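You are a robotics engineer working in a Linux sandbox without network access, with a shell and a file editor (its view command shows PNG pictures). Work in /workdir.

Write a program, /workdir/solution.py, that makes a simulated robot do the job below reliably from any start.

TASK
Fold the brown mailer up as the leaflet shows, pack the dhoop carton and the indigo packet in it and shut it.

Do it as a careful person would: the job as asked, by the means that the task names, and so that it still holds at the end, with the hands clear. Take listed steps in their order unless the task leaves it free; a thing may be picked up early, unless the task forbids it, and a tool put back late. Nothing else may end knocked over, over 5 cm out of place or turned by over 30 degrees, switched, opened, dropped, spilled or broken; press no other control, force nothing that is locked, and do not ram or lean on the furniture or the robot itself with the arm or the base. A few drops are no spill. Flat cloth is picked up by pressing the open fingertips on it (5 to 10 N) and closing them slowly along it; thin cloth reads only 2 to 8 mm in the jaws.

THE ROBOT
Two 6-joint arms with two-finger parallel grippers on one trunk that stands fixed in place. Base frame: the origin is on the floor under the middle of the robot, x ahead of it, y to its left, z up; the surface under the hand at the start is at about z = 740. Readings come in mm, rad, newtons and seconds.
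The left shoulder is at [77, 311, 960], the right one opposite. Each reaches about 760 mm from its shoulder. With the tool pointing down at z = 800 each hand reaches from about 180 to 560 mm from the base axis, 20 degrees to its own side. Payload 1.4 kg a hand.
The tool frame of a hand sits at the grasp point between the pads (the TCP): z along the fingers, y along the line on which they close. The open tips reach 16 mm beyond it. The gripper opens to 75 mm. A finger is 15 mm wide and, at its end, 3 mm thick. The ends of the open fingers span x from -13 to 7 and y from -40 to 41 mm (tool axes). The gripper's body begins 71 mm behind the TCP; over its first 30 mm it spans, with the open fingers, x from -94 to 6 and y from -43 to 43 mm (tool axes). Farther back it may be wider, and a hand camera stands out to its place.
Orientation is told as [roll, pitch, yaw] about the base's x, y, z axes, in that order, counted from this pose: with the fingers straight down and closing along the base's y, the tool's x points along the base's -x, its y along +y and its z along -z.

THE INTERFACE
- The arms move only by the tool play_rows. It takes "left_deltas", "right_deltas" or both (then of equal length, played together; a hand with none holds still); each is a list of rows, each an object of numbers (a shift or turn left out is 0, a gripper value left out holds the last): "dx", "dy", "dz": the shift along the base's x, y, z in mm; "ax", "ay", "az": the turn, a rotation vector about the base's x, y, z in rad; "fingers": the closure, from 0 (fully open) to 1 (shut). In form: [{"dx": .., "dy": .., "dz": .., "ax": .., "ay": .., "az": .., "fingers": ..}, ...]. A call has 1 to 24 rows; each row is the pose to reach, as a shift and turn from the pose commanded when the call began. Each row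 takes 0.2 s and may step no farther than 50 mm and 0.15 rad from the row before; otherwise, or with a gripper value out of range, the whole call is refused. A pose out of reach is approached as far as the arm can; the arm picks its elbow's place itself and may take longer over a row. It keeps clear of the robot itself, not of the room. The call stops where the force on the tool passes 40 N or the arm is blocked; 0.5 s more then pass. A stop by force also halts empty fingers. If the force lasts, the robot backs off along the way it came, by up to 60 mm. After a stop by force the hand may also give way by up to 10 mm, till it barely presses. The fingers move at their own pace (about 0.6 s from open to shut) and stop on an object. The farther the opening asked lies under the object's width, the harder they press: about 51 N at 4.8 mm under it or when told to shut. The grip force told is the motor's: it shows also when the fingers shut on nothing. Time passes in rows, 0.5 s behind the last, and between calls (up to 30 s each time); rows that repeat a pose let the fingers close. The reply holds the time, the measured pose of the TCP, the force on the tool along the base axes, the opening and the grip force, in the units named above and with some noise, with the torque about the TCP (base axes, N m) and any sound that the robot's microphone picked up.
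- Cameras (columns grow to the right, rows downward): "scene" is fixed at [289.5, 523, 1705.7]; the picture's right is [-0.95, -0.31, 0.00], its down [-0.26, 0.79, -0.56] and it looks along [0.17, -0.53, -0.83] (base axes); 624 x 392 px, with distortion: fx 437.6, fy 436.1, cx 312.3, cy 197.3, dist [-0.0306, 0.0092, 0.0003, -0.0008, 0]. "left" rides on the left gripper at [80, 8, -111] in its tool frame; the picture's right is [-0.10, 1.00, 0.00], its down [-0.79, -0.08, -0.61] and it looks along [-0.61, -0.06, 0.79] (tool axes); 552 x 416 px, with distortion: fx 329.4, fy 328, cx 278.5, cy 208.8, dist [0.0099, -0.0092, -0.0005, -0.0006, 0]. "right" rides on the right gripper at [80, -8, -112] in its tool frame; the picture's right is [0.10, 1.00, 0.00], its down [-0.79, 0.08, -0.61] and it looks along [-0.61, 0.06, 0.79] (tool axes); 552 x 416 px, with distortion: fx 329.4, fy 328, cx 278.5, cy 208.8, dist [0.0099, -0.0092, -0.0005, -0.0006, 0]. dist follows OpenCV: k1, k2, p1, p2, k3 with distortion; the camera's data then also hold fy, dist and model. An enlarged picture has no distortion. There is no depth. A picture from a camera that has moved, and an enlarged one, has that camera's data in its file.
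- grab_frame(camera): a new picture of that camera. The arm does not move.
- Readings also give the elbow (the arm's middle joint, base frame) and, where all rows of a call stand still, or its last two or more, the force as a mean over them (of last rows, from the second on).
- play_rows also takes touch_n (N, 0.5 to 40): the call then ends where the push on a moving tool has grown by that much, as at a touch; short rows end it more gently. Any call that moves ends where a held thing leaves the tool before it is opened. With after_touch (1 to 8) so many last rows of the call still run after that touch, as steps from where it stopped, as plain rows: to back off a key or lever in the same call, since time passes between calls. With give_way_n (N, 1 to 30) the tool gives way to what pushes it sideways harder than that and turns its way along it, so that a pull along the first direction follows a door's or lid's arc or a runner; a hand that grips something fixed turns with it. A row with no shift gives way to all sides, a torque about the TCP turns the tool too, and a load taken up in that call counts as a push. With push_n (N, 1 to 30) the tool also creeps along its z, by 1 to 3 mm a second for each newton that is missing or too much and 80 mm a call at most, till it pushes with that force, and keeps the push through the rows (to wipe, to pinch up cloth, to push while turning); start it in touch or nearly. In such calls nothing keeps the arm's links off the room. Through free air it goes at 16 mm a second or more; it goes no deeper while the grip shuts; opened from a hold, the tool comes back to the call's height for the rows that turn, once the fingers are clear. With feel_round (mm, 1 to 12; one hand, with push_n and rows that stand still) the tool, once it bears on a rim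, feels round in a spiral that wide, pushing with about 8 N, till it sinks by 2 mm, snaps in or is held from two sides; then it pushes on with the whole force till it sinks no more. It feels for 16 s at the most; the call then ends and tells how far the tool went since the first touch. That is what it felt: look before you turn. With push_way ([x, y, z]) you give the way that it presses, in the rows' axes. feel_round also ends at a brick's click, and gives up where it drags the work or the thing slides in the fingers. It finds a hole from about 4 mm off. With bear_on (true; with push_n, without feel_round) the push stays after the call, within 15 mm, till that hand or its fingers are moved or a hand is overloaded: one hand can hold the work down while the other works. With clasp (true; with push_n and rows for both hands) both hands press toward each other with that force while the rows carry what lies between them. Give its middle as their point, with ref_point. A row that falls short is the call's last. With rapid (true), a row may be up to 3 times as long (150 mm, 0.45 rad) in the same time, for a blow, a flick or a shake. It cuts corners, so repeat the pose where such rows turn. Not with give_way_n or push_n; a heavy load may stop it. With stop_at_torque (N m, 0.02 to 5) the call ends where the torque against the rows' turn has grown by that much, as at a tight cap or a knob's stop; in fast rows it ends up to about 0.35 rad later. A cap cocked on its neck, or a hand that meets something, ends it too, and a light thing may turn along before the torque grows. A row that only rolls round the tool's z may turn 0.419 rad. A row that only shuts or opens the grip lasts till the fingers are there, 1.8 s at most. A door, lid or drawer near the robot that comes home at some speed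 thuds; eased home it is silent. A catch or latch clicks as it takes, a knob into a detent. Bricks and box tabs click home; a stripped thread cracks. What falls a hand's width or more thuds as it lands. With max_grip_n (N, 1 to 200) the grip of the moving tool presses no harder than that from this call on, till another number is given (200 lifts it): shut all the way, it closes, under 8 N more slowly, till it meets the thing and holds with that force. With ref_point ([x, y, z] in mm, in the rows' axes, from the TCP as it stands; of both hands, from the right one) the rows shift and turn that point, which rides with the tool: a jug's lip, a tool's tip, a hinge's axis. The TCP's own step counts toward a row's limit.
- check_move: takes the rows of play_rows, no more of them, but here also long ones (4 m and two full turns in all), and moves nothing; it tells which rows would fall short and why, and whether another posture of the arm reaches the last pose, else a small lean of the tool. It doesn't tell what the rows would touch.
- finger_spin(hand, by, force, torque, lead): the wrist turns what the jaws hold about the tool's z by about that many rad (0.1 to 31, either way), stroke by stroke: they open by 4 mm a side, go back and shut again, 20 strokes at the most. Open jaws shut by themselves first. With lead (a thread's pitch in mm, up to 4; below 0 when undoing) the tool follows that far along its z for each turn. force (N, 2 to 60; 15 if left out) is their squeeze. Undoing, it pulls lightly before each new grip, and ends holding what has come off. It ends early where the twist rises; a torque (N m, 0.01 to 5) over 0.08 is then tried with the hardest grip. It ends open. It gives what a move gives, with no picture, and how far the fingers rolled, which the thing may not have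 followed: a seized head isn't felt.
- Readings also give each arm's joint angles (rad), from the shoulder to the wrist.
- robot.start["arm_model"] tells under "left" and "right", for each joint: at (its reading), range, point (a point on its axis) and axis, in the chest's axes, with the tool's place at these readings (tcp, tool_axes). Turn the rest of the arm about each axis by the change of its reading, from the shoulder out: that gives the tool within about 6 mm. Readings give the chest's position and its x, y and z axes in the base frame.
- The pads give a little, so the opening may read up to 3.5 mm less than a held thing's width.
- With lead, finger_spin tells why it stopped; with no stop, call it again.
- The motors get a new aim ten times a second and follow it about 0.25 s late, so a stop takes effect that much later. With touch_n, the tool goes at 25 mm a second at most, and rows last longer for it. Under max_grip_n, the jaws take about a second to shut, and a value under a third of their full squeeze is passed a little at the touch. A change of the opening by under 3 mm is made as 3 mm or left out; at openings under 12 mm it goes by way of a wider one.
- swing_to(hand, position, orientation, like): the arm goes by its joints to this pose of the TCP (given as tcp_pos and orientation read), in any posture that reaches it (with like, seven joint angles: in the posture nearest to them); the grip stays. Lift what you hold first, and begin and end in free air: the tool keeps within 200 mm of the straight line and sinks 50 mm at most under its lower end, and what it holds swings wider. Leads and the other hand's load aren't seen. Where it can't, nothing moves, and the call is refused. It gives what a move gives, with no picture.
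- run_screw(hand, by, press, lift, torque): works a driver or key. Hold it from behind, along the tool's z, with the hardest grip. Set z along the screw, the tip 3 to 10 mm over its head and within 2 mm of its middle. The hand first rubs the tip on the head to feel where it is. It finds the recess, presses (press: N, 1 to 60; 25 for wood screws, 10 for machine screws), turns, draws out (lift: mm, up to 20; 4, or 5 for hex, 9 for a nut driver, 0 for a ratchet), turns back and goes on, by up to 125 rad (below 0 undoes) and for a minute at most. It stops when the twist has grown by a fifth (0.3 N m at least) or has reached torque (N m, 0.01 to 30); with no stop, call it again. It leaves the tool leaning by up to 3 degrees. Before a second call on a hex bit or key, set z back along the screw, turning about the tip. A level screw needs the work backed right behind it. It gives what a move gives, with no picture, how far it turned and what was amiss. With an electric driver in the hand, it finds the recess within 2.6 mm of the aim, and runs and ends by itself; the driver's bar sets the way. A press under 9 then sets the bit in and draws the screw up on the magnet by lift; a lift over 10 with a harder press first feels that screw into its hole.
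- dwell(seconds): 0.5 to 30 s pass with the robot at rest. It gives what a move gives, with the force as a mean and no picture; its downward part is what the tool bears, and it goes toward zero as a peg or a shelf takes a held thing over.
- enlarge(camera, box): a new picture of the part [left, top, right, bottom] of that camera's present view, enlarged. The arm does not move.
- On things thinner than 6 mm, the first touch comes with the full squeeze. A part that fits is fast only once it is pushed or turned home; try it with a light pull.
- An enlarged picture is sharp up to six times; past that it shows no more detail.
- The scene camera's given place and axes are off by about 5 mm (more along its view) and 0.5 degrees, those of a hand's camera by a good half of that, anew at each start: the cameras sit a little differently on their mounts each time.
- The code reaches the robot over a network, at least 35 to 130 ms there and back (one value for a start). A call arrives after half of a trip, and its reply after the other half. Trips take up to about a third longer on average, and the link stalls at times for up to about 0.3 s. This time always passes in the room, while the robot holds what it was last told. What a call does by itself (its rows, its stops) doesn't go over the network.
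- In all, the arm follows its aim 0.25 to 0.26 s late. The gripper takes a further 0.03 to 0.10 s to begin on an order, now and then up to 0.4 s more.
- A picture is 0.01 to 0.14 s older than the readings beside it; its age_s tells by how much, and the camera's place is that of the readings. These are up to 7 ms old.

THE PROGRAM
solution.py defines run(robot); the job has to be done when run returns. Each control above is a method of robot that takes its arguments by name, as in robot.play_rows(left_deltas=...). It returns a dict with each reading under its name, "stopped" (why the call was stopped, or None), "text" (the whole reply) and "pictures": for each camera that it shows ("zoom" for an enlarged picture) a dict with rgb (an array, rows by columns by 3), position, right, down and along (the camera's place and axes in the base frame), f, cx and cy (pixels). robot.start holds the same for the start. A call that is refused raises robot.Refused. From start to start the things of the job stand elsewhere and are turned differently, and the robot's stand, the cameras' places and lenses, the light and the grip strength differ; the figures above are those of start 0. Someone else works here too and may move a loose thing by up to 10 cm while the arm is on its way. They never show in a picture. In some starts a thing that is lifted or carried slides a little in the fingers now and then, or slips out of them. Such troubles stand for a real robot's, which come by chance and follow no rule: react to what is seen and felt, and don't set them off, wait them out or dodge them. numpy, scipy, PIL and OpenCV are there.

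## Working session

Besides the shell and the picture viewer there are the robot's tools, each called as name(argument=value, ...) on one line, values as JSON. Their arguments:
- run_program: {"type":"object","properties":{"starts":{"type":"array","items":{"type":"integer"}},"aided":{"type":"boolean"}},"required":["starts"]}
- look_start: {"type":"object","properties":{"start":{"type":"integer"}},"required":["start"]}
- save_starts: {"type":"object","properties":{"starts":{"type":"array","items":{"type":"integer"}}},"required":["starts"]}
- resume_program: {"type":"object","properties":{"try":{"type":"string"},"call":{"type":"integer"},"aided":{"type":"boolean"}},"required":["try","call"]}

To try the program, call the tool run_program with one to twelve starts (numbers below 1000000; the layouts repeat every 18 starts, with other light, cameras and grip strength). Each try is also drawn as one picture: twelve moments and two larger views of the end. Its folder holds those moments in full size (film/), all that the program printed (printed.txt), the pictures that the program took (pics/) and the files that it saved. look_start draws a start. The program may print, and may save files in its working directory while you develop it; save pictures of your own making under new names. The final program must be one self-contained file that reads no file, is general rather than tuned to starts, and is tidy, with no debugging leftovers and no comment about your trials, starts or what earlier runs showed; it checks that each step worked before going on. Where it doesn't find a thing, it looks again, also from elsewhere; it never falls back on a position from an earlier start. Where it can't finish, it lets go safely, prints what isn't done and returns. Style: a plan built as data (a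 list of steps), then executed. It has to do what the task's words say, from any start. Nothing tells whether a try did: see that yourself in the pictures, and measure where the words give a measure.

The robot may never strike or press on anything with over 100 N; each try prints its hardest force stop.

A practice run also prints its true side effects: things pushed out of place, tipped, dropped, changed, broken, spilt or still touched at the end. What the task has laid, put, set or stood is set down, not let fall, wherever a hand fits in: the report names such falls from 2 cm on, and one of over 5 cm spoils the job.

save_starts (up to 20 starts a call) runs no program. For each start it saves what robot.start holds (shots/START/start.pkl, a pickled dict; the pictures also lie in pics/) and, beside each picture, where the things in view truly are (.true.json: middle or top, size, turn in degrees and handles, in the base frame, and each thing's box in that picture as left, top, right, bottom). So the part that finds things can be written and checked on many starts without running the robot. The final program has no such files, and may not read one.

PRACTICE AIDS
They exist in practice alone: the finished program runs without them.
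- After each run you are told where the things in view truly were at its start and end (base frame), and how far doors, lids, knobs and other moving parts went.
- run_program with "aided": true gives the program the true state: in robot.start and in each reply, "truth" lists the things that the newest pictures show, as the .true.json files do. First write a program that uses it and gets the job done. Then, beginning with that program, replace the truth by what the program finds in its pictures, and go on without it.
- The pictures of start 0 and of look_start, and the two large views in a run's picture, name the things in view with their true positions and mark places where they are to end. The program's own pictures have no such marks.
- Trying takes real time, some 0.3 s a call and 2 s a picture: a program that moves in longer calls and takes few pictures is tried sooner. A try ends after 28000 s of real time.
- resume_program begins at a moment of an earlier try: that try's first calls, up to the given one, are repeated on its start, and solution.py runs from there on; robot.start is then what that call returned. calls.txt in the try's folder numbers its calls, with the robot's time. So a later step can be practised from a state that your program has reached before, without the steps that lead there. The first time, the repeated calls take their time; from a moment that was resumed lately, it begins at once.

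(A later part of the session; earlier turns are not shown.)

```bash
cd /workdir; cat src/c_vision.py src/d_calibration.py src/e_items.py
```

```text
# ---------------------------------------------------------------------------------------------------
# Seeing the mailer
# ---------------------------------------------------------------------------------------------------

BLANK_CORNER, BLANK_CELL = vec(-125, -232), 0.5


def blank_map():
    """The panel at each spot of the flat blank, -1 beside it."""
    labels = np.full((930, 840), -1, np.int16)
    for index, panel in enumerate(PANELS.values()):
        cv2.fillPoly(labels, [np.round((panel.outline - BLANK_CORNER) / BLANK_CELL).astype(np.int32)], index)
    return labels


def blank_edges():
    """Rows of points on the panels' edges: panel, u, v, outward direction, and the crease there or -1."""
    rows = []
    for name, panel in PANELS.items():
        outline = np.array(panel.outline, float)
        middle = outline.mean(axis=0)
        joined = [other for other in CREASES if name in (other, PANELS[other].parent)]
        for a, b in zip(outline, np.roll(outline, -1, axis=0)):
            length = np.linalg.norm(b - a)
            normal = vec(b[1] - a[1], a[0] - b[0]) / length
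            normal *= np.sign(normal @ (a - middle))
            on = [INDEX[other] for other in joined
                  if np.abs(([a, b] - vec(*PANELS[other].crease)) @ PANELS[other].outward).max() < 0.1]
            count = int(length / 5)
            for k in range(count):
                rows.append((INDEX[name], *(a + (b - a) * (k + 0.5) / count), *normal, on[0] if on else -1))
    return np.array(rows)


BLANK_MAP, BLANK_EDGES = blank_map(), blank_edges()


def ramp(values, low, high):
    return np.clip((values - low) / (high - low), 0, 1)


def sample(image, pixels, outside=0):
    flat = pixels.reshape(len(pixels), -1, 2).astype(np.float32)
    return cv2.remap(image, flat, None, cv2.INTER_LINEAR, borderValue=outside).reshape(pixels.shape[:-1])


def camera_pose(picture):
    axes = np.column_stack([picture['right'], picture['down'], picture['along']])
    return pose(Rotation.from_matrix(axes).as_matrix(), picture['position'])


class View:
    """A picture without distortion or colour cast, its camera's pose, and what the robot hides in it."""

    def __init__(self, picture, camera, robot_parts):
        self.camera = camera
        self.focal = vec(picture['f'], picture.get('fy', picture['f']))
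        self.centre = vec(picture['cx'], picture['cy'])
        lens = np.vstack([np.column_stack([np.diag(self.focal), self.centre]), Z])
        rgb = cv2.undistort(picture['rgb'], lens, np.array(picture.get('dist', [0.0] * 5)))
        rgb = cv2.GaussianBlur(rgb.astype(np.float32), (0, 0), 0.7)
        self.hidden = self.robot_mask(rgb, robot_parts)
        self.rgb = rgb = rgb / self.colour_cast(rgb)
        red, green, blue = np.moveaxis(rgb, 2, 0)
        self.light = np.log(red + green + 10)
        self.warmth = red - blue
        saturation = self.warmth / (red + blue + 6)
        hue = (green - blue) / np.maximum(self.warmth, 1)
        self.card = (ramp(saturation, 0.1, 0.2) * ramp(saturation, 0.66, 0.56)
                     * ramp(hue, 0.3, 0.38) * ramp(hue, 0.8, 0.7))
        grid = np.stack(np.meshgrid(np.arange(3, rgb.shape[1], 6), np.arange(3, rgb.shape[0], 6)), -1).reshape(-1, 2)
        grid = grid[self.hidden[grid[:, 1], grid[:, 0]] == 0]
        self.grid = self.rays(grid), self.card[grid[:, 1], grid[:, 0]], self.light[grid[:, 1], grid[:, 0]]

    def robot_mask(self, rgb, parts):
        mask = np.zeros(rgb.shape[:2], np.float32)
        for part in parts:
            pixels, depth = self.project(part)
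            if depth.min() > 5:
                cv2.fillConvexPoly(mask, cv2.convexHull(pixels.clip(-5000, 5000).astype(np.int32)), 1)
        near = cv2.dilate(mask, np.ones((31, 31)))
        black = (rgb.max(axis=2) < 70) & (np.ptp(rgb, axis=2) < 12)
        return cv2.dilate(np.maximum(mask, near * black), np.ones((7, 7)))

    def colour_cast(self, rgb):
        """The tint of the grey table."""
        colours = rgb[::4, ::4][self.hidden[::4, ::4] == 0]
        grey = colours[(np.ptp(colours, axis=1) < 0.3 * colours.max(axis=1)) & (colours[:, 0] < 1.12 * colours[:, 2])
                       & (colours.min(axis=1) > 50) & (colours.max(axis=1) < 235)]
        if len(grey) < 200:
            return np.ones(3, np.float32)
        return np.median(grey / grey.mean(axis=1, keepdims=True), axis=0)

    def project(self, points):
        local = (points - self.camera[:3, 3]) @ self.camera[:3, :3]
        return local[:, :2] / np.maximum(local[:, 2:], 1) * self.focal + self.centre, local[:, 2]

    def rays(self, pixels):
        return np.column_stack([(pixels - self.centre) / self.focal, np.ones(len(pixels))])

    def on_level(self, pixels, height):
        rays = self.rays(pixels) @ self.camera[:3, :3].T
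        return self.camera[:3, 3] + rays * (height - self.camera[2, 3]) / np.minimum(rays[:, 2:], -0.01)

    def panels_hit(self, shape, rays):
        """The nearest panel along each ray, or -1."""
        seen_from = np.linalg.inv(shape.frames) @ self.camera
        eyes, ways = seen_from[:, :3, 3:], seen_from[:, :3, :3] @ rays.T
        faces = np.where(eyes[:, 2] > HALF_CARD, 2 * HALF_CARD, 0)
        depth = (faces - eyes[:, 2]) / np.where(np.abs(ways[:, 2]) < 1e-6, 1e-6, ways[:, 2])
        u, v = (((eyes[:, k] + depth * ways[:, k] - BLANK_CORNER[k]) / BLANK_CELL + 0.5)
                .clip(0, BLANK_MAP.shape[1 - k] - 1).astype(int) for k in (0, 1))
        depth[(BLANK_MAP[v, u] != np.arange(len(PANELS))[:, None]) | (depth < 0)] = np.inf
        return np.where(np.isfinite(depth.min(axis=0)), depth.argmin(axis=0), -1)

    def shades(self, shape):
        """The panel under each grid point, and the mean brightness of each panel."""
        rays, card, light = self.grid
        panels = self.panels_hit(shape, rays)
        sums, counts = (np.bincount(panels + 1, values, len(PANELS) + 1)[1:] for values in (card * light, card))
        return panels, np.where(counts > 2, sums / (counts + 1e-6), np.nan)

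    def mismatch(self, shape):
        """How many grid points the shape leaves unexplained: card beside it, or no even card on it."""
        _, card, light = self.grid
        panels, shades = self.shades(shape)
        uneven = np.nan_to_num(np.minimum(((light - shades[panels]) / 0.35) ** 2, 1), nan=0.5)
        return np.where(panels < 0, card, 1 - card + 0.6 * card * uneven).sum()


class Edges:
    """The edges of a shape that should show in a view, and how strongly the picture has one nearby."""

    def __init__(self, view, shape, reach):
        self.view = view
        self.panel, crease = BLANK_EDGES[:, [0, 5]].T.astype(int)
        outward = np.column_stack([BLANK_EDGES[:, 3:5], np.zeros(len(crease))])
        facings = np.sign((np.linalg.inv(shape.frames) @ view.camera[:, 3])[:, 2] - HALF_CARD)
        faces, facing = shape.frames[:, :3, 2] * facings[:, None], facings[self.panel]
        folds = np.array([0] + [shape[name] for name in CREASES] + [0])[crease].clip(-110, 110)
        mitre = facing * HALF_CARD * np.tan(np.radians(folds) / 2)
        self.local = np.column_stack([BLANK_EDGES[:, 1:3], HALF_CARD * (1 + facing)]) - outward * mitre[:, None]

        pixels, depth = view.project(self.points(shape))
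        along, out = (view.project(self.points(shape, way))[0] - pixels for way in (np.cross(outward, Z), outward))
        along /= np.linalg.norm(along, axis=1, keepdims=True) + 1e-9
        normal = along[:, ::-1] * (1, -1)
        normal *= np.sign((normal * out).sum(axis=1, keepdims=True))
        inside, outside = (view.panels_hit(shape, view.rays(pixels + k * normal)) for k in (-2.5, 3.5))
        shades = view.shades(shape)[1]
        contrast = np.nan_to_num(shades[self.panel] - shades[outside])
        contrast[(faces[self.panel] * faces[outside]).sum(axis=1) > 0.88] = 0
        shows = ((depth > 30) & (inside == self.panel) & ((outside < 0) | (np.abs(contrast) > 0.15))
                 & (sample(view.hidden, pixels[:, None] + normal[:, None] * [[-4], [0], [4]], 1).max(axis=1) < 0.1))

        self.panel, self.local = self.panel[shows], self.local[shows]
        self.pixels, self.normal = pixels[shows], normal[shows]
        self.offsets = np.arange(-reach, reach + 0.1, 0.5)
        self.strength = np.zeros((0, len(self.offsets)))
        if shows.any():
            self.strength = self.edge_strength(along[shows], outside[shows] < 0, np.sign(contrast[shows]))

    def points(self, shape, shift=0):
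        frames = shape.frames[self.panel]
        return np.einsum('nij,nj->ni', frames[:, :3, :3], self.local + shift) + frames[:, :3, 3]

    def edge_strength(self, along, outline, polarity):
        def profile(image, shift):
            line = self.pixels[:, None] + self.normal[:, None] * (self.offsets + shift)[:, None]
            return sum(sample(image, line + k * along[:, None]) for k in (-1.5, 0, 1.5)) / 3

        view = self.view
        card_in, card_out = profile(view.card, -3), profile(view.card, 4)
        warmth = (profile(view.warmth, -1) - profile(view.warmth, 1)) / (np.abs(profile(view.warmth, -3)) + 10)
        light = (profile(view.light, -1) - profile(view.light, 1)) * polarity[:, None]
        strength = np.where(outline[:, None], 2 * warmth * (1 - card_out), 4 * light * card_out) * card_in
        clear = 1 - np.maximum(profile(view.hidden, -3), profile(view.hidden, 3))
        return np.tanh(np.maximum(strength, 0)) * clear

    def positions(self, shape):
        """How far along its normal each point has moved in the picture."""
        return ((self.view.project(self.points(shape))[0] - self.pixels) * self.normal).sum(axis=1)

    def match(self, shape, spread):
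        """For each point, the way to the likeliest edge in the picture, and that edge's strength."""
        positions = self.positions(shape)
        peaks = (self.strength >= np.roll(self.strength, 1, 1)) & (self.strength > np.roll(self.strength, -1, 1))
        peaks[:, [0, -1]] = False
        score = self.strength * peaks / (1 + ((self.offsets - positions[:, None]) / (2 * spread)) ** 2)
        rows, best = np.arange(len(score)), score.argmax(axis=1).clip(1, len(self.offsets) - 2)
        before, at, after = (self.strength[rows, best + k] for k in (-1, 0, 1))
        fine = 0.25 * np.clip((before - after) / np.minimum(before - 2 * at + after, -1e-6), -1, 1)
        return self.offsets[best] + fine - positions, at * peaks[rows, best] * (at > 0.15)

    def camera_slopes(self, shape):
        """The points' motion along their normals for a shift and a turn of the camera."""
        points = self.points(shape)
        pixels = self.view.project(points)[0]
        shift = np.column_stack([((self.view.project(points - axis * 0.1)[0] - pixels) * self.normal).sum(axis=1) * 10
                                 for axis in (X, Y, Z)])
        return np.hstack([shift, np.cross(points - self.view.camera[:3, 3], shift)])


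def scan_table(views, shape, reach):
    """The shape, shifted by up to `reach` and turned, where it explains the pictures best."""
    shifts = np.arange(-reach, reach + 1, 40)
    trials = (shape.but(x=shape['x'] + x, y=shape['y'] + y, yaw=shape['yaw'] + yaw)
              for x, y, yaw in product(shifts, shifts, range(-40, 41, 20)))
    return min(trials, key=lambda trial: sum(view.mismatch(trial) for view in views))


def search_shape(views, shape, expected, doubts, scales):
    """Coarse fit: tries steps in each value of the shape for as long as they explain more of the pictures."""
    def cost(trial):
        straying = sum(np.log1p(((trial[name] - expected[name]) / doubt) ** 2) for name, doubt in doubts.items())
        return sum(view.mismatch(trial) for view in views) + 1.5 * straying

    loose = [name for name, doubt in doubts.items() if doubt > 2]
    moves = [{name: 0.5 if name in ('yaw', 'roll') else 1} for name in loose]
    moves += [{PANELS[name].parent: 1, name: -1} for name in loose if name in PANELS and PANELS[name].parent in loose]
    best = cost(shape)
    for scale, move, sign in product(scales, moves, (1, -1)):
        for _ in range(4):
            trial = shape.but(**{name: shape[name] + sign * scale * share for name, share in move.items()})
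            if (value := cost(trial)) >= best:
                break
            shape, best = trial, value
    return shape, best


@dataclass
class Fit:
    shape: Shape
    quality: float             # the share of the expected edge points that were found
    seen: np.ndarray           # the number of edge points found on each panel
    information: np.ndarray    # what the pictures alone tell about the values that were fitted


def fit_edges(views, shape, expected, doubts, camera_doubt):
    """Fine fit of the shape's values named in `doubts`, and of each view's camera pose, to the edges."""
    names, given = list(doubts), [view.camera for view in views]
    prior = np.r_[[doubts[name] for name in names], np.tile(camera_doubt, len(views))] ** -2.0
    for reach, spread in ((16, 6), (10, 3), (6, 1.5), (4, 0.8)):
        all_edges = [Edges(view, shape, reach) for view in views]
        for _ in range(3):
            trials = [shape.but(**{name: shape[name] + 0.01}) for name in names]
            information, pull = np.zeros((len(prior),) * 2), np.zeros(len(prior))
            found = []
            for k, edges in enumerate(all_edges):
                ways, strength = edges.match(shape, spread)
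                positions = edges.positions(shape)
                slopes = np.zeros((len(ways), len(prior)))
                for column, trial in enumerate(trials):
                    slopes[:, column] = (edges.positions(trial) - positions) * 100
                slopes[:, len(names) + 6 * k:][:, :6] = edges.camera_slopes(shape)
                weights = strength / (1 + (ways / spread) ** 2) / (2 * spread) ** 2
                information += slopes.T @ (slopes * weights[:, None])
                pull += slopes.T @ (weights * ways)
                found.append(edges.panel[(strength > 0) & (np.abs(ways) < 2)])
            strayed = np.concatenate([[shape[name] - expected[name] for name in names],
                                      *(difference(view.camera, camera) for view, camera in zip(views, given))])
            step = np.linalg.solve(information + np.diag(prior), pull - prior * strayed)
            shape = shape.but(**{name: shape[name] + change for name, change in zip(names, step)})
            for view, twist in zip(views, step[len(names):].reshape(-1, 6)):
                view.camera = nudged(view.camera, twist)
    seen = np.bincount(np.concatenate(found), minlength=len(PANELS))
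    return Fit(shape, seen.sum() / (10 + sum(len(edges.panel) for edges in all_edges)), seen, information)


# ---------------------------------------------------------------------------------------------------
# Calibration of the joints' offsets and the cameras' mounts
# ---------------------------------------------------------------------------------------------------

OPEN_TIPS = vec((5.3, 39.3, TIP), (5.3, -39.3, TIP))
JOINT_PLAY = np.radians([0.06, 0.06, 0.08, 0.15, 0.2, 0.2])


@dataclass
class Sighting:
    """A picture of the flat blank: its camera's pose relative to the blank, and the joints as read."""
    side: str
    joints: np.ndarray
    view: View
    blank: Shape
    information: np.ndarray


def fingertips_seen(views, mount):
    """The pixels of the two open fingertips, which stand still and dark in all of a hand's views."""
    light = np.percentile([view.rgb.max(axis=2) for view in views], 70, axis=0)
    local = apply(np.linalg.inv(mount), OPEN_TIPS)
    tips = []
    for column, row in np.round(local[:, :2] / local[:, 2:] * views[0].focal + views[0].centre).astype(int) - 22:
        patch = light[row:row + 44, column:column + 44]
        cover = ramp(patch, *np.array([[0.7, 0.3], [0.3, 0.7]]) @ np.percentile(patch, [50, 3]))
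        widths = cover.sum(axis=1)
        last_clear = min(42, 43 - np.argmax(widths[::-1] < 2))
        top = np.interp(2, widths[last_clear:last_clear + 2], [last_clear, last_clear + 1])
        middles = cover @ np.arange(44) / np.maximum(widths, 1e-3)
        tips.append((column + np.interp(top + 3, np.arange(44), middles), row + top))
    return np.array(tips)


def solve_calibration(arms, mounts, sightings):
    """Returns offsets and mounts by side, the blank's shape, and how badly each sighting agrees."""
    views = {side: [each.view for each in sightings if each.side == side] for side in SIDES}
    tips = {side: fingertips_seen(views[side], mounts[side]) for side in SIDES}
    first = sightings[-1].blank
    doubts = np.r_[np.tile(np.r_[np.radians([1.5, 1, 1, 2, 2, 2.5]), 2, 2, 2.5, np.radians([0.3] * 3)], 2), 99, 99, 99]
    whiteners = []
    for each in sightings:
        play = arms[each.side].jacobian(each.joints, each.view.camera[:3, 3]) * JOINT_PLAY
        whiteners.append(np.linalg.cholesky(np.linalg.inv(play @ play.T + np.linalg.inv(each.information))).T)

    def unpack(values):
        offsets = {side: values[12 * k:][:6] for k, side in enumerate(SIDES)}
        moved = {side: nudged(mounts[side], values[12 * k + 6:][:6]) for k, side in enumerate(SIDES)}
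        return offsets, moved, first.but(**{name: first[name] + d for name, d in zip(('x', 'y', 'yaw'), values[24:])})

    def errors(values):
        offsets, moved, blank = unpack(values)
        result = []
        for each, whitener in zip(sightings, whiteners):
            camera = arms[each.side].forward(each.joints + offsets[each.side]) @ moved[each.side]
            result += [*whitener @ difference(each.blank.ground @ np.linalg.inv(blank.ground) @ camera, each.view.camera)]
        for side in SIDES:
            local, view = apply(np.linalg.inv(moved[side]), OPEN_TIPS), views[side][0]
            result += [*(local[:, :2] / local[:, 2:] * view.focal + view.centre - tips[side]).ravel() / 0.6]
        return np.r_[result, values / doubts]

    solution = least_squares(errors, np.zeros(len(doubts)), x_scale=doubts, loss='soft_l1', f_scale=2)
    return *unpack(solution.x), np.linalg.norm(solution.fun[:6 * len(sightings)].reshape(-1, 6), axis=1)


# ---------------------------------------------------------------------------------------------------
# Seeing the things to be packed
# ---------------------------------------------------------------------------------------------------

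@dataclass(frozen=True)
class Item:
    name: str
    size: tuple
    side: str          # where to look for it first
    hues: tuple        # of its wrapper, in degrees
    saturation: float  # the least

    def corners(self, place):
        length, width, height = self.size
        return apply(place, corners((-length / 2, length / 2), (-width / 2, width / 2), (0, height)))


DHOOP = Item('dhoop carton', (95, 45, 18), 'left', (5, 27), 0.6)
INDIGO = Item('indigo packet', (70, 50, 22), 'right', (205, 260), 0.33)
COMPASS = np.array([(cos(angle), sin(angle)) for angle in range(0, 360, 10)])


def lying(x, y, yaw, level=TABLE):
    return pose(about(Z, yaw), (x, y, level))


def find_in_view(view, item, level):
    """The pose of an item that lies flat at the height `level` and shows whole in the view, or None."""
    hue, saturation, value = np.moveaxis(cv2.cvtColor(view.rgb, cv2.COLOR_RGB2HSV), 2, 0)
    wrapper = (hue > item.hues[0]) & (hue < item.hues[1]) & (saturation > item.saturation) & (value > 20)
    wrapper = cv2.morphologyEx((wrapper & (view.hidden == 0)).astype(np.uint8), cv2.MORPH_OPEN, np.ones((3, 3)))
    pieces = [piece[:, 0] for piece in cv2.findContours(wrapper, cv2.RETR_EXTERNAL, cv2.CHAIN_APPROX_NONE)[0]]
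    pieces = sorted((piece for piece in pieces if len(piece) > 25), key=len, reverse=True)[:10]
    best, least = None, 2.5
    for first, second in combinations_with_replacement(pieces, 2):      # a label may cut the colour in two
        pixels = np.vstack([first, second])
        spots = view.on_level(pixels, level + item.size[2] / 2)[:, :2]
        (x, y), sides, angle = cv2.minAreaRect(spots.astype(np.float32))
        if not (0.8 < max(sides) / item.size[0] < 1.6 and 0.8 < min(sides) / item.size[1] < 1.9):
            continue
        extents = (pixels @ COMPASS.T).max(axis=0) + 0.5

        def errors(values):
            model, depth = view.project(item.corners(lying(*values, level)))
            return ((model @ COMPASS.T).max(axis=0) - extents) * depth.mean() / view.focal[0]

        for yaw in (angle, angle + 90):
            fit = least_squares(errors, (x, y, yaw))
            if (error := np.sqrt(np.mean(fit.fun ** 2))) < least:
                best, least = lying(*fit.x, level), error
    return best
```

```bash
cd /workdir; cat src/f_job.py src/g_survey.py src/h_walls.py
```

```text
# ---------------------------------------------------------------------------------------------------
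# What the steps share
# ---------------------------------------------------------------------------------------------------

CAMERA_DOUBT = (1, 1, 1, 0.004, 0.004, 0.004)
AJAR = 36          # the opening with which a panel is met and left
FLAP_REST, FLAP_HELD = 34, 66


def over(box, point, turn, opening=None, force=(0, 0, 0), contact=(0, 0, 0)):
    """An aim that is given in the mailer's level frame."""
    axes = box.ground[:3, :3]
    return Aim(apply(box.ground, point), axes @ turn, opening, axes @ force, contact)


def by_faces(box, panel, spot, along, across, opening=0, down=0):
    """The aim that has a panel between the pads. The spot and the directions are those on the flat blank."""
    return Aim(box.point(panel, *spot), box.axes(panel) @ pointing((*along, 0), (*across, 0)), opening, -down * Z)


def by_side_flap(box, side, angle, opening=0, down=0, tilt=5):
    """The aim that has a side's inner wall between the pads, folded by `angle` from the outer wall."""
    sign = SIDES[side]
    return by_faces(box.but(side, top=0, inner=angle), f'{side}_inner', (0, sign * (INNER_V + 42)),
                    (sin(tilt), -sign * cos(tilt)), (-1, 0), opening, down)


def way_to_flap(box, side, tilt):
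    """Five aims: steep open jaws come in along a side flap, then shut as they lift it."""
    angle, flap = box[f'{side}_top'] + box[f'{side}_inner'], f'{side}_inner'
    meeting = replace(by_side_flap(box, side, 58, AJAR + 2, tilt=tilt),
                      point=by_side_flap(box, side, max(36, angle + 3)).point)
    outside = meeting.point + 50 * SIDES[side] * box.axes(flap)[:, 1]
    return [replace(meeting, point=outside + 25 * box.axes('floor')[:, 2]), replace(meeting, point=outside), meeting,
            by_side_flap(box, side, 58, tilt=tilt), by_side_flap(box, side, FLAP_HELD, down=2, tilt=tilt)]


class Eyes:
    """Turns the hand cameras' pictures into views."""

    def __init__(self, robot, hands):
        self.robot, self.hands = robot, hands
        self.told = {side: np.linalg.inv(arm.tool) @ camera_pose(robot.start['pictures'][side])
                     for side, arm in hands.arms.items()}
        self.mounts = dict(self.told)

    def view(self, side):
        picture = self.robot.grab_frame(camera=side)['pictures'][side]
        arm = self.hands.arms[side]
        joints, _ = arm.inverse(camera_pose(picture) @ np.linalg.inv(self.told[side]), self.hands.joints(side))
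        view = View(picture, arm.forward(joints + arm.offsets) @ self.mounts[side],
                    self.hands.parts(side)[:-3] + self.hands.parts(OTHER[side]))
        view.joints = joints
        return view


class Job:
    """What is known about the things, and the acts that several steps use."""

    def __init__(self, robot):
        self.hands = Hands(robot)
        self.eyes = Eyes(robot, self.hands)
        self.box = Shape.flat(x=400)
        self.room = None     # the least and the greatest x of the blank as found: so much of the table is free
        self.lane = None     # the y at which the mailer is folded
        self.holds = {}      # for each hand that holds the mailer, its pose in the frame of the floor
        self.latched = set()

    def look(self, expected=None, sides=SIDES, **doubts):
        """Fits the mailer to new pictures from where the hands are."""
        expected = expected or self.box
        views = [self.eyes.view(side) for side in sides]
        doubts = dict(x=10, y=10, yaw=4) | {name: 8 for name in CREASES if expected[name]} | doubts
        fit = self.fit(views, expected, expected, doubts)
        if fit.quality < 0.6:
            doubts |= dict(x=100, y=100, yaw=30)
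            fit = max(fit, self.fit(views, scan_table(views, expected, 120), expected, doubts), key=lambda f: f.quality)
        if fit.quality < 0.4:
            raise Trouble('the mailer is not to be made out')
        self.box = fit.shape
        return fit

    @staticmethod
    def fit(views, start, expected, doubts):
        shape, _ = search_shape(views, start, expected, doubts, (16, 8, 4, 2))
        return fit_edges([copy(view) for view in views], shape, expected, doubts, CAMERA_DOUBT)

    def look_over(self, expected=None, **doubts):
        """Takes the free hands up to where they see all of the mailer, and looks."""
        middle = apply(self.box.ground, (10, 0, 30))
        self.hands.travel({side: lookout(side, middle) for side in SIDES if side not in self.holds})
        return self.look(expected, **doubts)

    def held(self, box, side, down=0):
        """The aim of a holding hand that has the mailer's floor where `box` has it."""
        tool = box.frame('floor') @ self.holds[side]
        return Aim(tool[:3, 3], tool[:3, :3], 0, -down * Z)

    def note_hold(self, side):
        self.holds[side] = np.linalg.inv(self.box.frame('floor')) @ self.hands.tool(side)

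    def hold_flaps(self, sides, tilt=None):
        """Grips side flaps by their faces, which holds the whole mailer."""
        box, ways = self.box, {}
        for side in [side for side in sides if side not in self.holds]:
            tilts = [tilt] if tilt else (5, -10, 20, -20, 30, -30, 40)
            way = partial(way_to_flap, box, side)
            ways[side] = way(self.hands.arms[side].easiest(tilts, way))
        if not ways:
            return
        self.hands.travel({side: way[0] for side, way in ways.items()})
        self.hands.move({side: way[1:3] for side, way in ways.items()}, step=25)
        self.hands.move({side: way[3:] for side, way in ways.items()}, step=8, rest=3)
        self.hands.check_grip(ways)
        for side, way in ways.items():
            self.holds[side] = np.linalg.inv(box.frame('floor')) @ way[-1].pose
            self.box = self.box.but(side, top=0, inner=FLAP_HELD)

    def let_flaps_go(self, sides):
        ways = {}
        for side in [side for side in sides if side in self.holds]:
            tilt = np.degrees(np.arcsin(self.holds.pop(side)[0, 2]))
            self.box = self.box.but(side, inner=FLAP_REST)
            ways[side] = way_to_flap(self.box, side, tilt)[::-1]
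        if ways:
            self.hands.move({side: way[2:3] for side, way in ways.items()}, step=8)
            self.hands.move({side: way[3:] for side, way in ways.items()}, step=25, rest=0)

    def carry(self, shapes, down=0, step=40):
        """Takes the mailer through the given places with the hands that hold it."""
        self.hands.move({side: [self.held(box, side, down) for box in shapes] for side in self.holds}, step)
        self.hands.check_grip(self.holds)
        self.box = shapes[-1]


# ---------------------------------------------------------------------------------------------------
# Steps: finding the blank
# ---------------------------------------------------------------------------------------------------

def sight_blank(job, side, blank):
    """Looks at the flat blank with one camera, whose pose may be far off. None if it doesn't show well."""
    view = job.eyes.view(side)
    for reach in (0, 200):
        start = scan_table([view], blank, reach) if reach else blank
        shape, _ = search_shape([view], start, start, dict(x=30, y=30, yaw=8), (16, 8, 4, 2))
        fitted = copy(view)
        fit = fit_edges([fitted], shape, shape, {}, (30, 30, 30, 0.1, 0.1, 0.1))
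        if fit.quality > 0.7 and fit.seen.sum() > 60:
            return Sighting(side, view.joints, fitted, shape, fit.information)
    return None


def varied_lookouts(arm, side, blank, count):
    """Easy lookouts on the blank whose postures differ as much as can be."""
    far = blank.outline()[:, 0].max()
    choices = []
    for lean, ahead, spin in product((0, 25, 50), (-20, 5, 30), (-70, -25, 20, 65, 110)):
        aim = lookout(side, blank.point('floor', 20, 40 * SIDES[side]), 300, lean, ahead, spin)
        x, _, z = apply(aim.pose, np.vstack(hand_parts(WIDEST))).T
        if z.min() > TABLE + 75 and x.max() < far - 30 and arm.room(aim) > 12:
            choices.append((aim, arm.posture_for(aim)[0]))
    chosen = choices[:1]
    while len(chosen) < min(count, len(choices)):
        chosen.append(max(choices, key=lambda a: min(np.linalg.norm(a[1] - b[1]) for b in chosen)))
    return [aim for aim, _ in sorted(chosen, key=lambda choice: choice[1][5])]


def stand_by(side):
    return Aim(vec(330, 400 * SIDES[side], TABLE + 210), hand_turn(side), WIDEST)


def calibrate(job):
    """Finds the blank, and from many views of it the true angles of the joints and places of the cameras."""
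    hands, blank, sightings = job.hands, job.box, []
    for side in SIDES:
        for y in (0, 150, -150):
            hands.travel({side: lookout(side, vec(blank['x'], blank['y'] + y, TABLE), 400),
                          OTHER[side]: stand_by(OTHER[side])})
            if sighting := sight_blank(job, side, blank):
                break
        else:
            raise Trouble('the blank is not to be seen')
        blank = sighting.blank
        sightings.append(sighting)
        for aim in varied_lookouts(hands.arms[side], side, blank, 8):
            hands.travel({side: aim}, rest=3)
            sightings += filter(None, [sight_blank(job, side, blank)])
        hands.travel({side: stand_by(side)})
    offsets, mounts, job.box, errors = solve_calibration(hands.arms, job.eyes.told, sightings)
    agreeing = [each.side for each, error in zip(sightings, errors) if error < 7]
    if min(map(agreeing.count, SIDES)) < 6 or len(agreeing) < len(sightings) - 2:
        raise Trouble('the views of the blank do not agree')
    for side in SIDES:
        hands.arms[side].offsets, job.eyes.mounts[side] = offsets[side], mounts[side]
    x = job.box.outline()[:, 0]
    job.room, job.lane = (x.min(), x.max()), min(0, job.box['y'] / 2)


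# ---------------------------------------------------------------------------------------------------
# Steps: the front and back walls and their ears
# ---------------------------------------------------------------------------------------------------

SETTING_TIME = 13    # seconds for which a crease is held


def placed(job, x, **changes):
    """The mailer square to the robot and as near to `x` as the free part of the table allows."""
    box = job.box.but(x=0, y=job.lane, yaw=0, z=0, roll=0, pitch=0).but(**changes)
    nearest = job.room[0] + 35 + FLOOR_U * np.interp(box['pitch'], (0, 25), (1, -1))
    return box.but(x=max(nearest, min(x, job.room[1] + 15 - box.outline()[:, 0].max())))


def lies_at(box, place, within):
    return np.hypot(box['x'] - place['x'], box['y'] - place['y']) < within and abs(box['yaw']) < within / 3


def raise_side_flaps(job):
    """Squeezes the blank between two fingertips, so that its side flaps rise and can be gripped."""
    hands, root, top = job.hands, 161, 80
    length = END_V - root

    def tip(side, ahead, out, height, lean=15, inward=0, down=0):
        sign = SIDES[side]
        return over(job.box, (0, sign * out, height), hand_turn(side, lean, ahead), WIDEST,
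                    (0, -sign * inward, -down), (0, 38 * sign, TIP))

    def tips(path):
        return {side: [tip(side, aheads[side], *each) for each in path] for side in SIDES}

    def on_arc(angle, force=9):
        slant = angle - min(angle / 2, 20)
        return root + length * cos(angle), length * sin(angle), 15 + angle / 5, force * cos(slant), force * sin(slant)

    job.look_over()
    hover, beside, away = (END_V + 14, 80), (END_V + 14, 8), (END_V + 15, 110, 20)
    aheads = {side: hands.arms[side].easiest((0, 10, -10, 20, -20), lambda ahead: [
        tip(side, ahead, *each) for each in (beside, on_arc(top), away)]) for side in SIDES}
    hands.travel({side: tip(side, aheads[side], *hover) for side in SIDES})
    job.look()
    hands.move(tips([hover, beside]), rest=0)
    hands.move(tips([(END_V + 12, 0, 15, 0, 4), (END_V, 0, 15, 2, 4), (END_V, 0, 15, 9, 4)]), step=8)
    hands.move(tips([on_arc(angle) for angle in np.linspace(0, top, 8)[1:]]), step=16)
    hands.move(tips([on_arc(top, 0), (END_V + 15, 70, 25), away]), step=20)
    job.look_over(job.box.but(left_inner=25, right_inner=25), left_inner=15, right_inner=15)


def side_flaps_raised(job):
    return min(job.box['left_inner'], job.box['right_inner']) > 14


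def bring_to_place(job):
    box, place = job.box, placed(job, 340)
    job.hold_flaps(SIDES)
    job.carry([job.box.but(**{name: box[name] + (place[name] - box[name]) * share for name in ('x', 'y', 'yaw')})
               for share in (0.25, 0.5, 0.75, 1)], step=15)
    job.let_flaps_go(SIDES)
    job.look_over()


def crease_back_wall(job):
    """Tips the floor up about the back crease, while the table keeps the back wall and the lid down."""
    job.hold_flaps(SIDES, tilt=15)
    job.carry([placed(job, 340 - 1.6 * angle, pitch=angle, back=angle) for angle in np.linspace(0, 68, 8)], down=3)
    job.hands.wait(10)
    job.carry([placed(job, x, pitch=angle, back=angle) for x, angle in ((275, 56), (345, 45))], down=1.5)


def fold_front_wall(job):
    """The right hand offers the front wall to the left, which folds it till its ears meet the side walls."""
    hands = job.hands

    def by_wall(box, opening=0, down=0):
        return by_faces(box, 'front', (-FLOOR_U - 54, 36), (cos(36), -sin(36)), Y[:2], opening, down)

    def tipped(front):
        pitch = max(0, 45 * (1 - front / 88))
        return placed(job, 345, front=front, pitch=pitch, back=max(pitch, 30))

    job.hold_flaps(['right'], tilt=15)
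    job.carry([tipped(job.box['front'])], down=1)
    job.let_flaps_go(['left'])
    hands.move({'left': [by_wall(job.box, 52).backed(70), by_wall(job.box, 52)]})
    hands.pinch(['left'])
    shapes = [tipped(front) for front in np.linspace(job.box['front'], 88, 5)]
    hands.move({'left': [by_wall(box, down=2.5) for box in shapes], 'right': [job.held(box, 'right', 2) for box in shapes]})
    box = job.box = shapes[-1]
    hands.move({'left': [by_wall(box.but(front=front), down=2.5) for front in (105, 125, 141)]})
    hands.wait(SETTING_TIME)
    hands.move({'left': [by_wall(box.but(front=front), down=1) for front in (120, 100, 84)]}, rest=0)
    hands.set_jaws(['left'], AJAR)
    hands.move({'left': [by_wall(box.but(front=84), AJAR).backed(70)]})
    job.look_over(box.but(front=82))


def fold_back_wall(job):
    """The left hand folds the back wall by the lid, which it also bends back out of the way."""
    hands = job.hands

    def by_wing(box, opening=0, back=0):
        aim = by_faces(box, 'left_wing', (180, 104 + back), (-cos(62), -sin(62)), (-1, 0), opening)
        if opening:     # open jaws come in steeper than the lid stands, to keep the wrist off the table
            aim.turn = about(box.ground[:3, 1], min(0, box['back'] + box['lid'] - box['pitch'] - 77)) @ aim.turn
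        return aim

    def shaped(back, lid, pitch=0):
        """`lid` counts from the table."""
        return placed(job, 385, back=back, lid=lid - back + pitch, pitch=pitch)

    def pressing(back, lid, down):
        box = shaped(back, lid)
        return by_wing(box).pushing(-down * Z, box.point('back', LID_U, 70, 0))

    job.hold_flaps(['right'], tilt=15)
    back, tip = job.box['back'], min(0, job.box['back'] + job.box['lid'] - 68)
    job.carry([placed(job, 385)], step=12)
    hands.travel({'left': over(job.box, (0, 220, 220), hand_turn('left', 30, 0, -40), 71, contact=(0, 0, TIP))})
    job.carry([placed(job, 385, pitch=pitch) for pitch in (tip / 2, tip)], down=1, step=20)
    hands.move({'left': [by_wing(job.box, 71, back=62), by_wing(job.box, 71)]})
    hands.move({'left': [by_wing(job.box)]})
    hands.check_grip(['left'])
    shapes = [shaped(back + (max(back, 76) - back) * share, 68 + 16 * share, tip * (1 - share))
              for share in np.linspace(0, 1, 4)]
    hands.move({'left': [replace(by_wing(box), force=-0.5 * Z) for box in shapes],
                'right': [job.held(box, 'right', 1) for box in shapes]})
    job.box = shapes[-1]
    job.let_flaps_go(['right'])
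    hands.move({'left': [replace(by_wing(shaped(back, lid)), force=-down * Z)
                         for back, lid, down in ((90, 99, 1.5), (105, 113, 2.5), (120, 123, 3))]})
    hands.move({'left': [pressing(*each) for each in ((132, 130, 5), (141, 132, 9), (141, 120, 14), (141, 105, 15),
                                                      (141, 88, 15), (141, 70, 15))]}, step=15)
    hands.wait(SETTING_TIME)
    hands.move({'left': [pressing(*each) for each in ((141, 85, 8), (120, 75, 3), (100, 70, 1), (90, 70, 0))]})
    hands.move({'left': [by_wing(shaped(90, 70), WIDEST)] * 2 + [by_wing(shaped(90, 70), WIDEST, back=62)]}, step=20)
    job.look_over(job.box.but(back=80, lid=-36, left_back_ear=-8, right_back_ear=-8))


def fold_ear(job, side, wall):
    """Swings an ear in by its faces, while the other hand holds the mailer."""
    hands, sign, ear = job.hands, SIDES[side], f'{side}_{wall}_ear'
    spot, along, across = {'back': ((FLOOR_U + 47, 126 * sign), (-cos(35), -sin(35) * sign), (0, sign)),
                           'front': ((-FLOOR_U - 48, 126 * sign), (1, 0), (0, -sign))}[wall]

    def by_ear(angle, opening=0, upright=88):
        return by_faces(job.box.but(**{ear: angle, wall: upright}), ear, spot, along, across, opening)

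    if OTHER[side] not in job.holds:
        job.hold_flaps([OTHER[side]])
        job.let_flaps_go([side])
        job.look_over()
    first, resting = max(job.box[ear], 0 if wall == 'back' else 12), job.box[wall] + 3
    hands.travel({side: by_ear(first, 30, resting).backed(75)})
    hands.move({side: [by_ear(first, 30, resting)]})
    hands.move({side: [by_ear(first)]})
    hands.check_grip([side])
    hands.move({side: [by_ear(angle) for angle in np.linspace(first, 146, 8)]})
    hands.wait(SETTING_TIME)
    hands.move({side: [by_ear(115), by_ear(88, upright=resting)]}, rest=0)
    hands.set_jaws([side], 30)
    hands.move({side: [by_ear(88, 30, resting).backed(70)]})
    job.look_over(job.box.but(**{ear: 86}))
```

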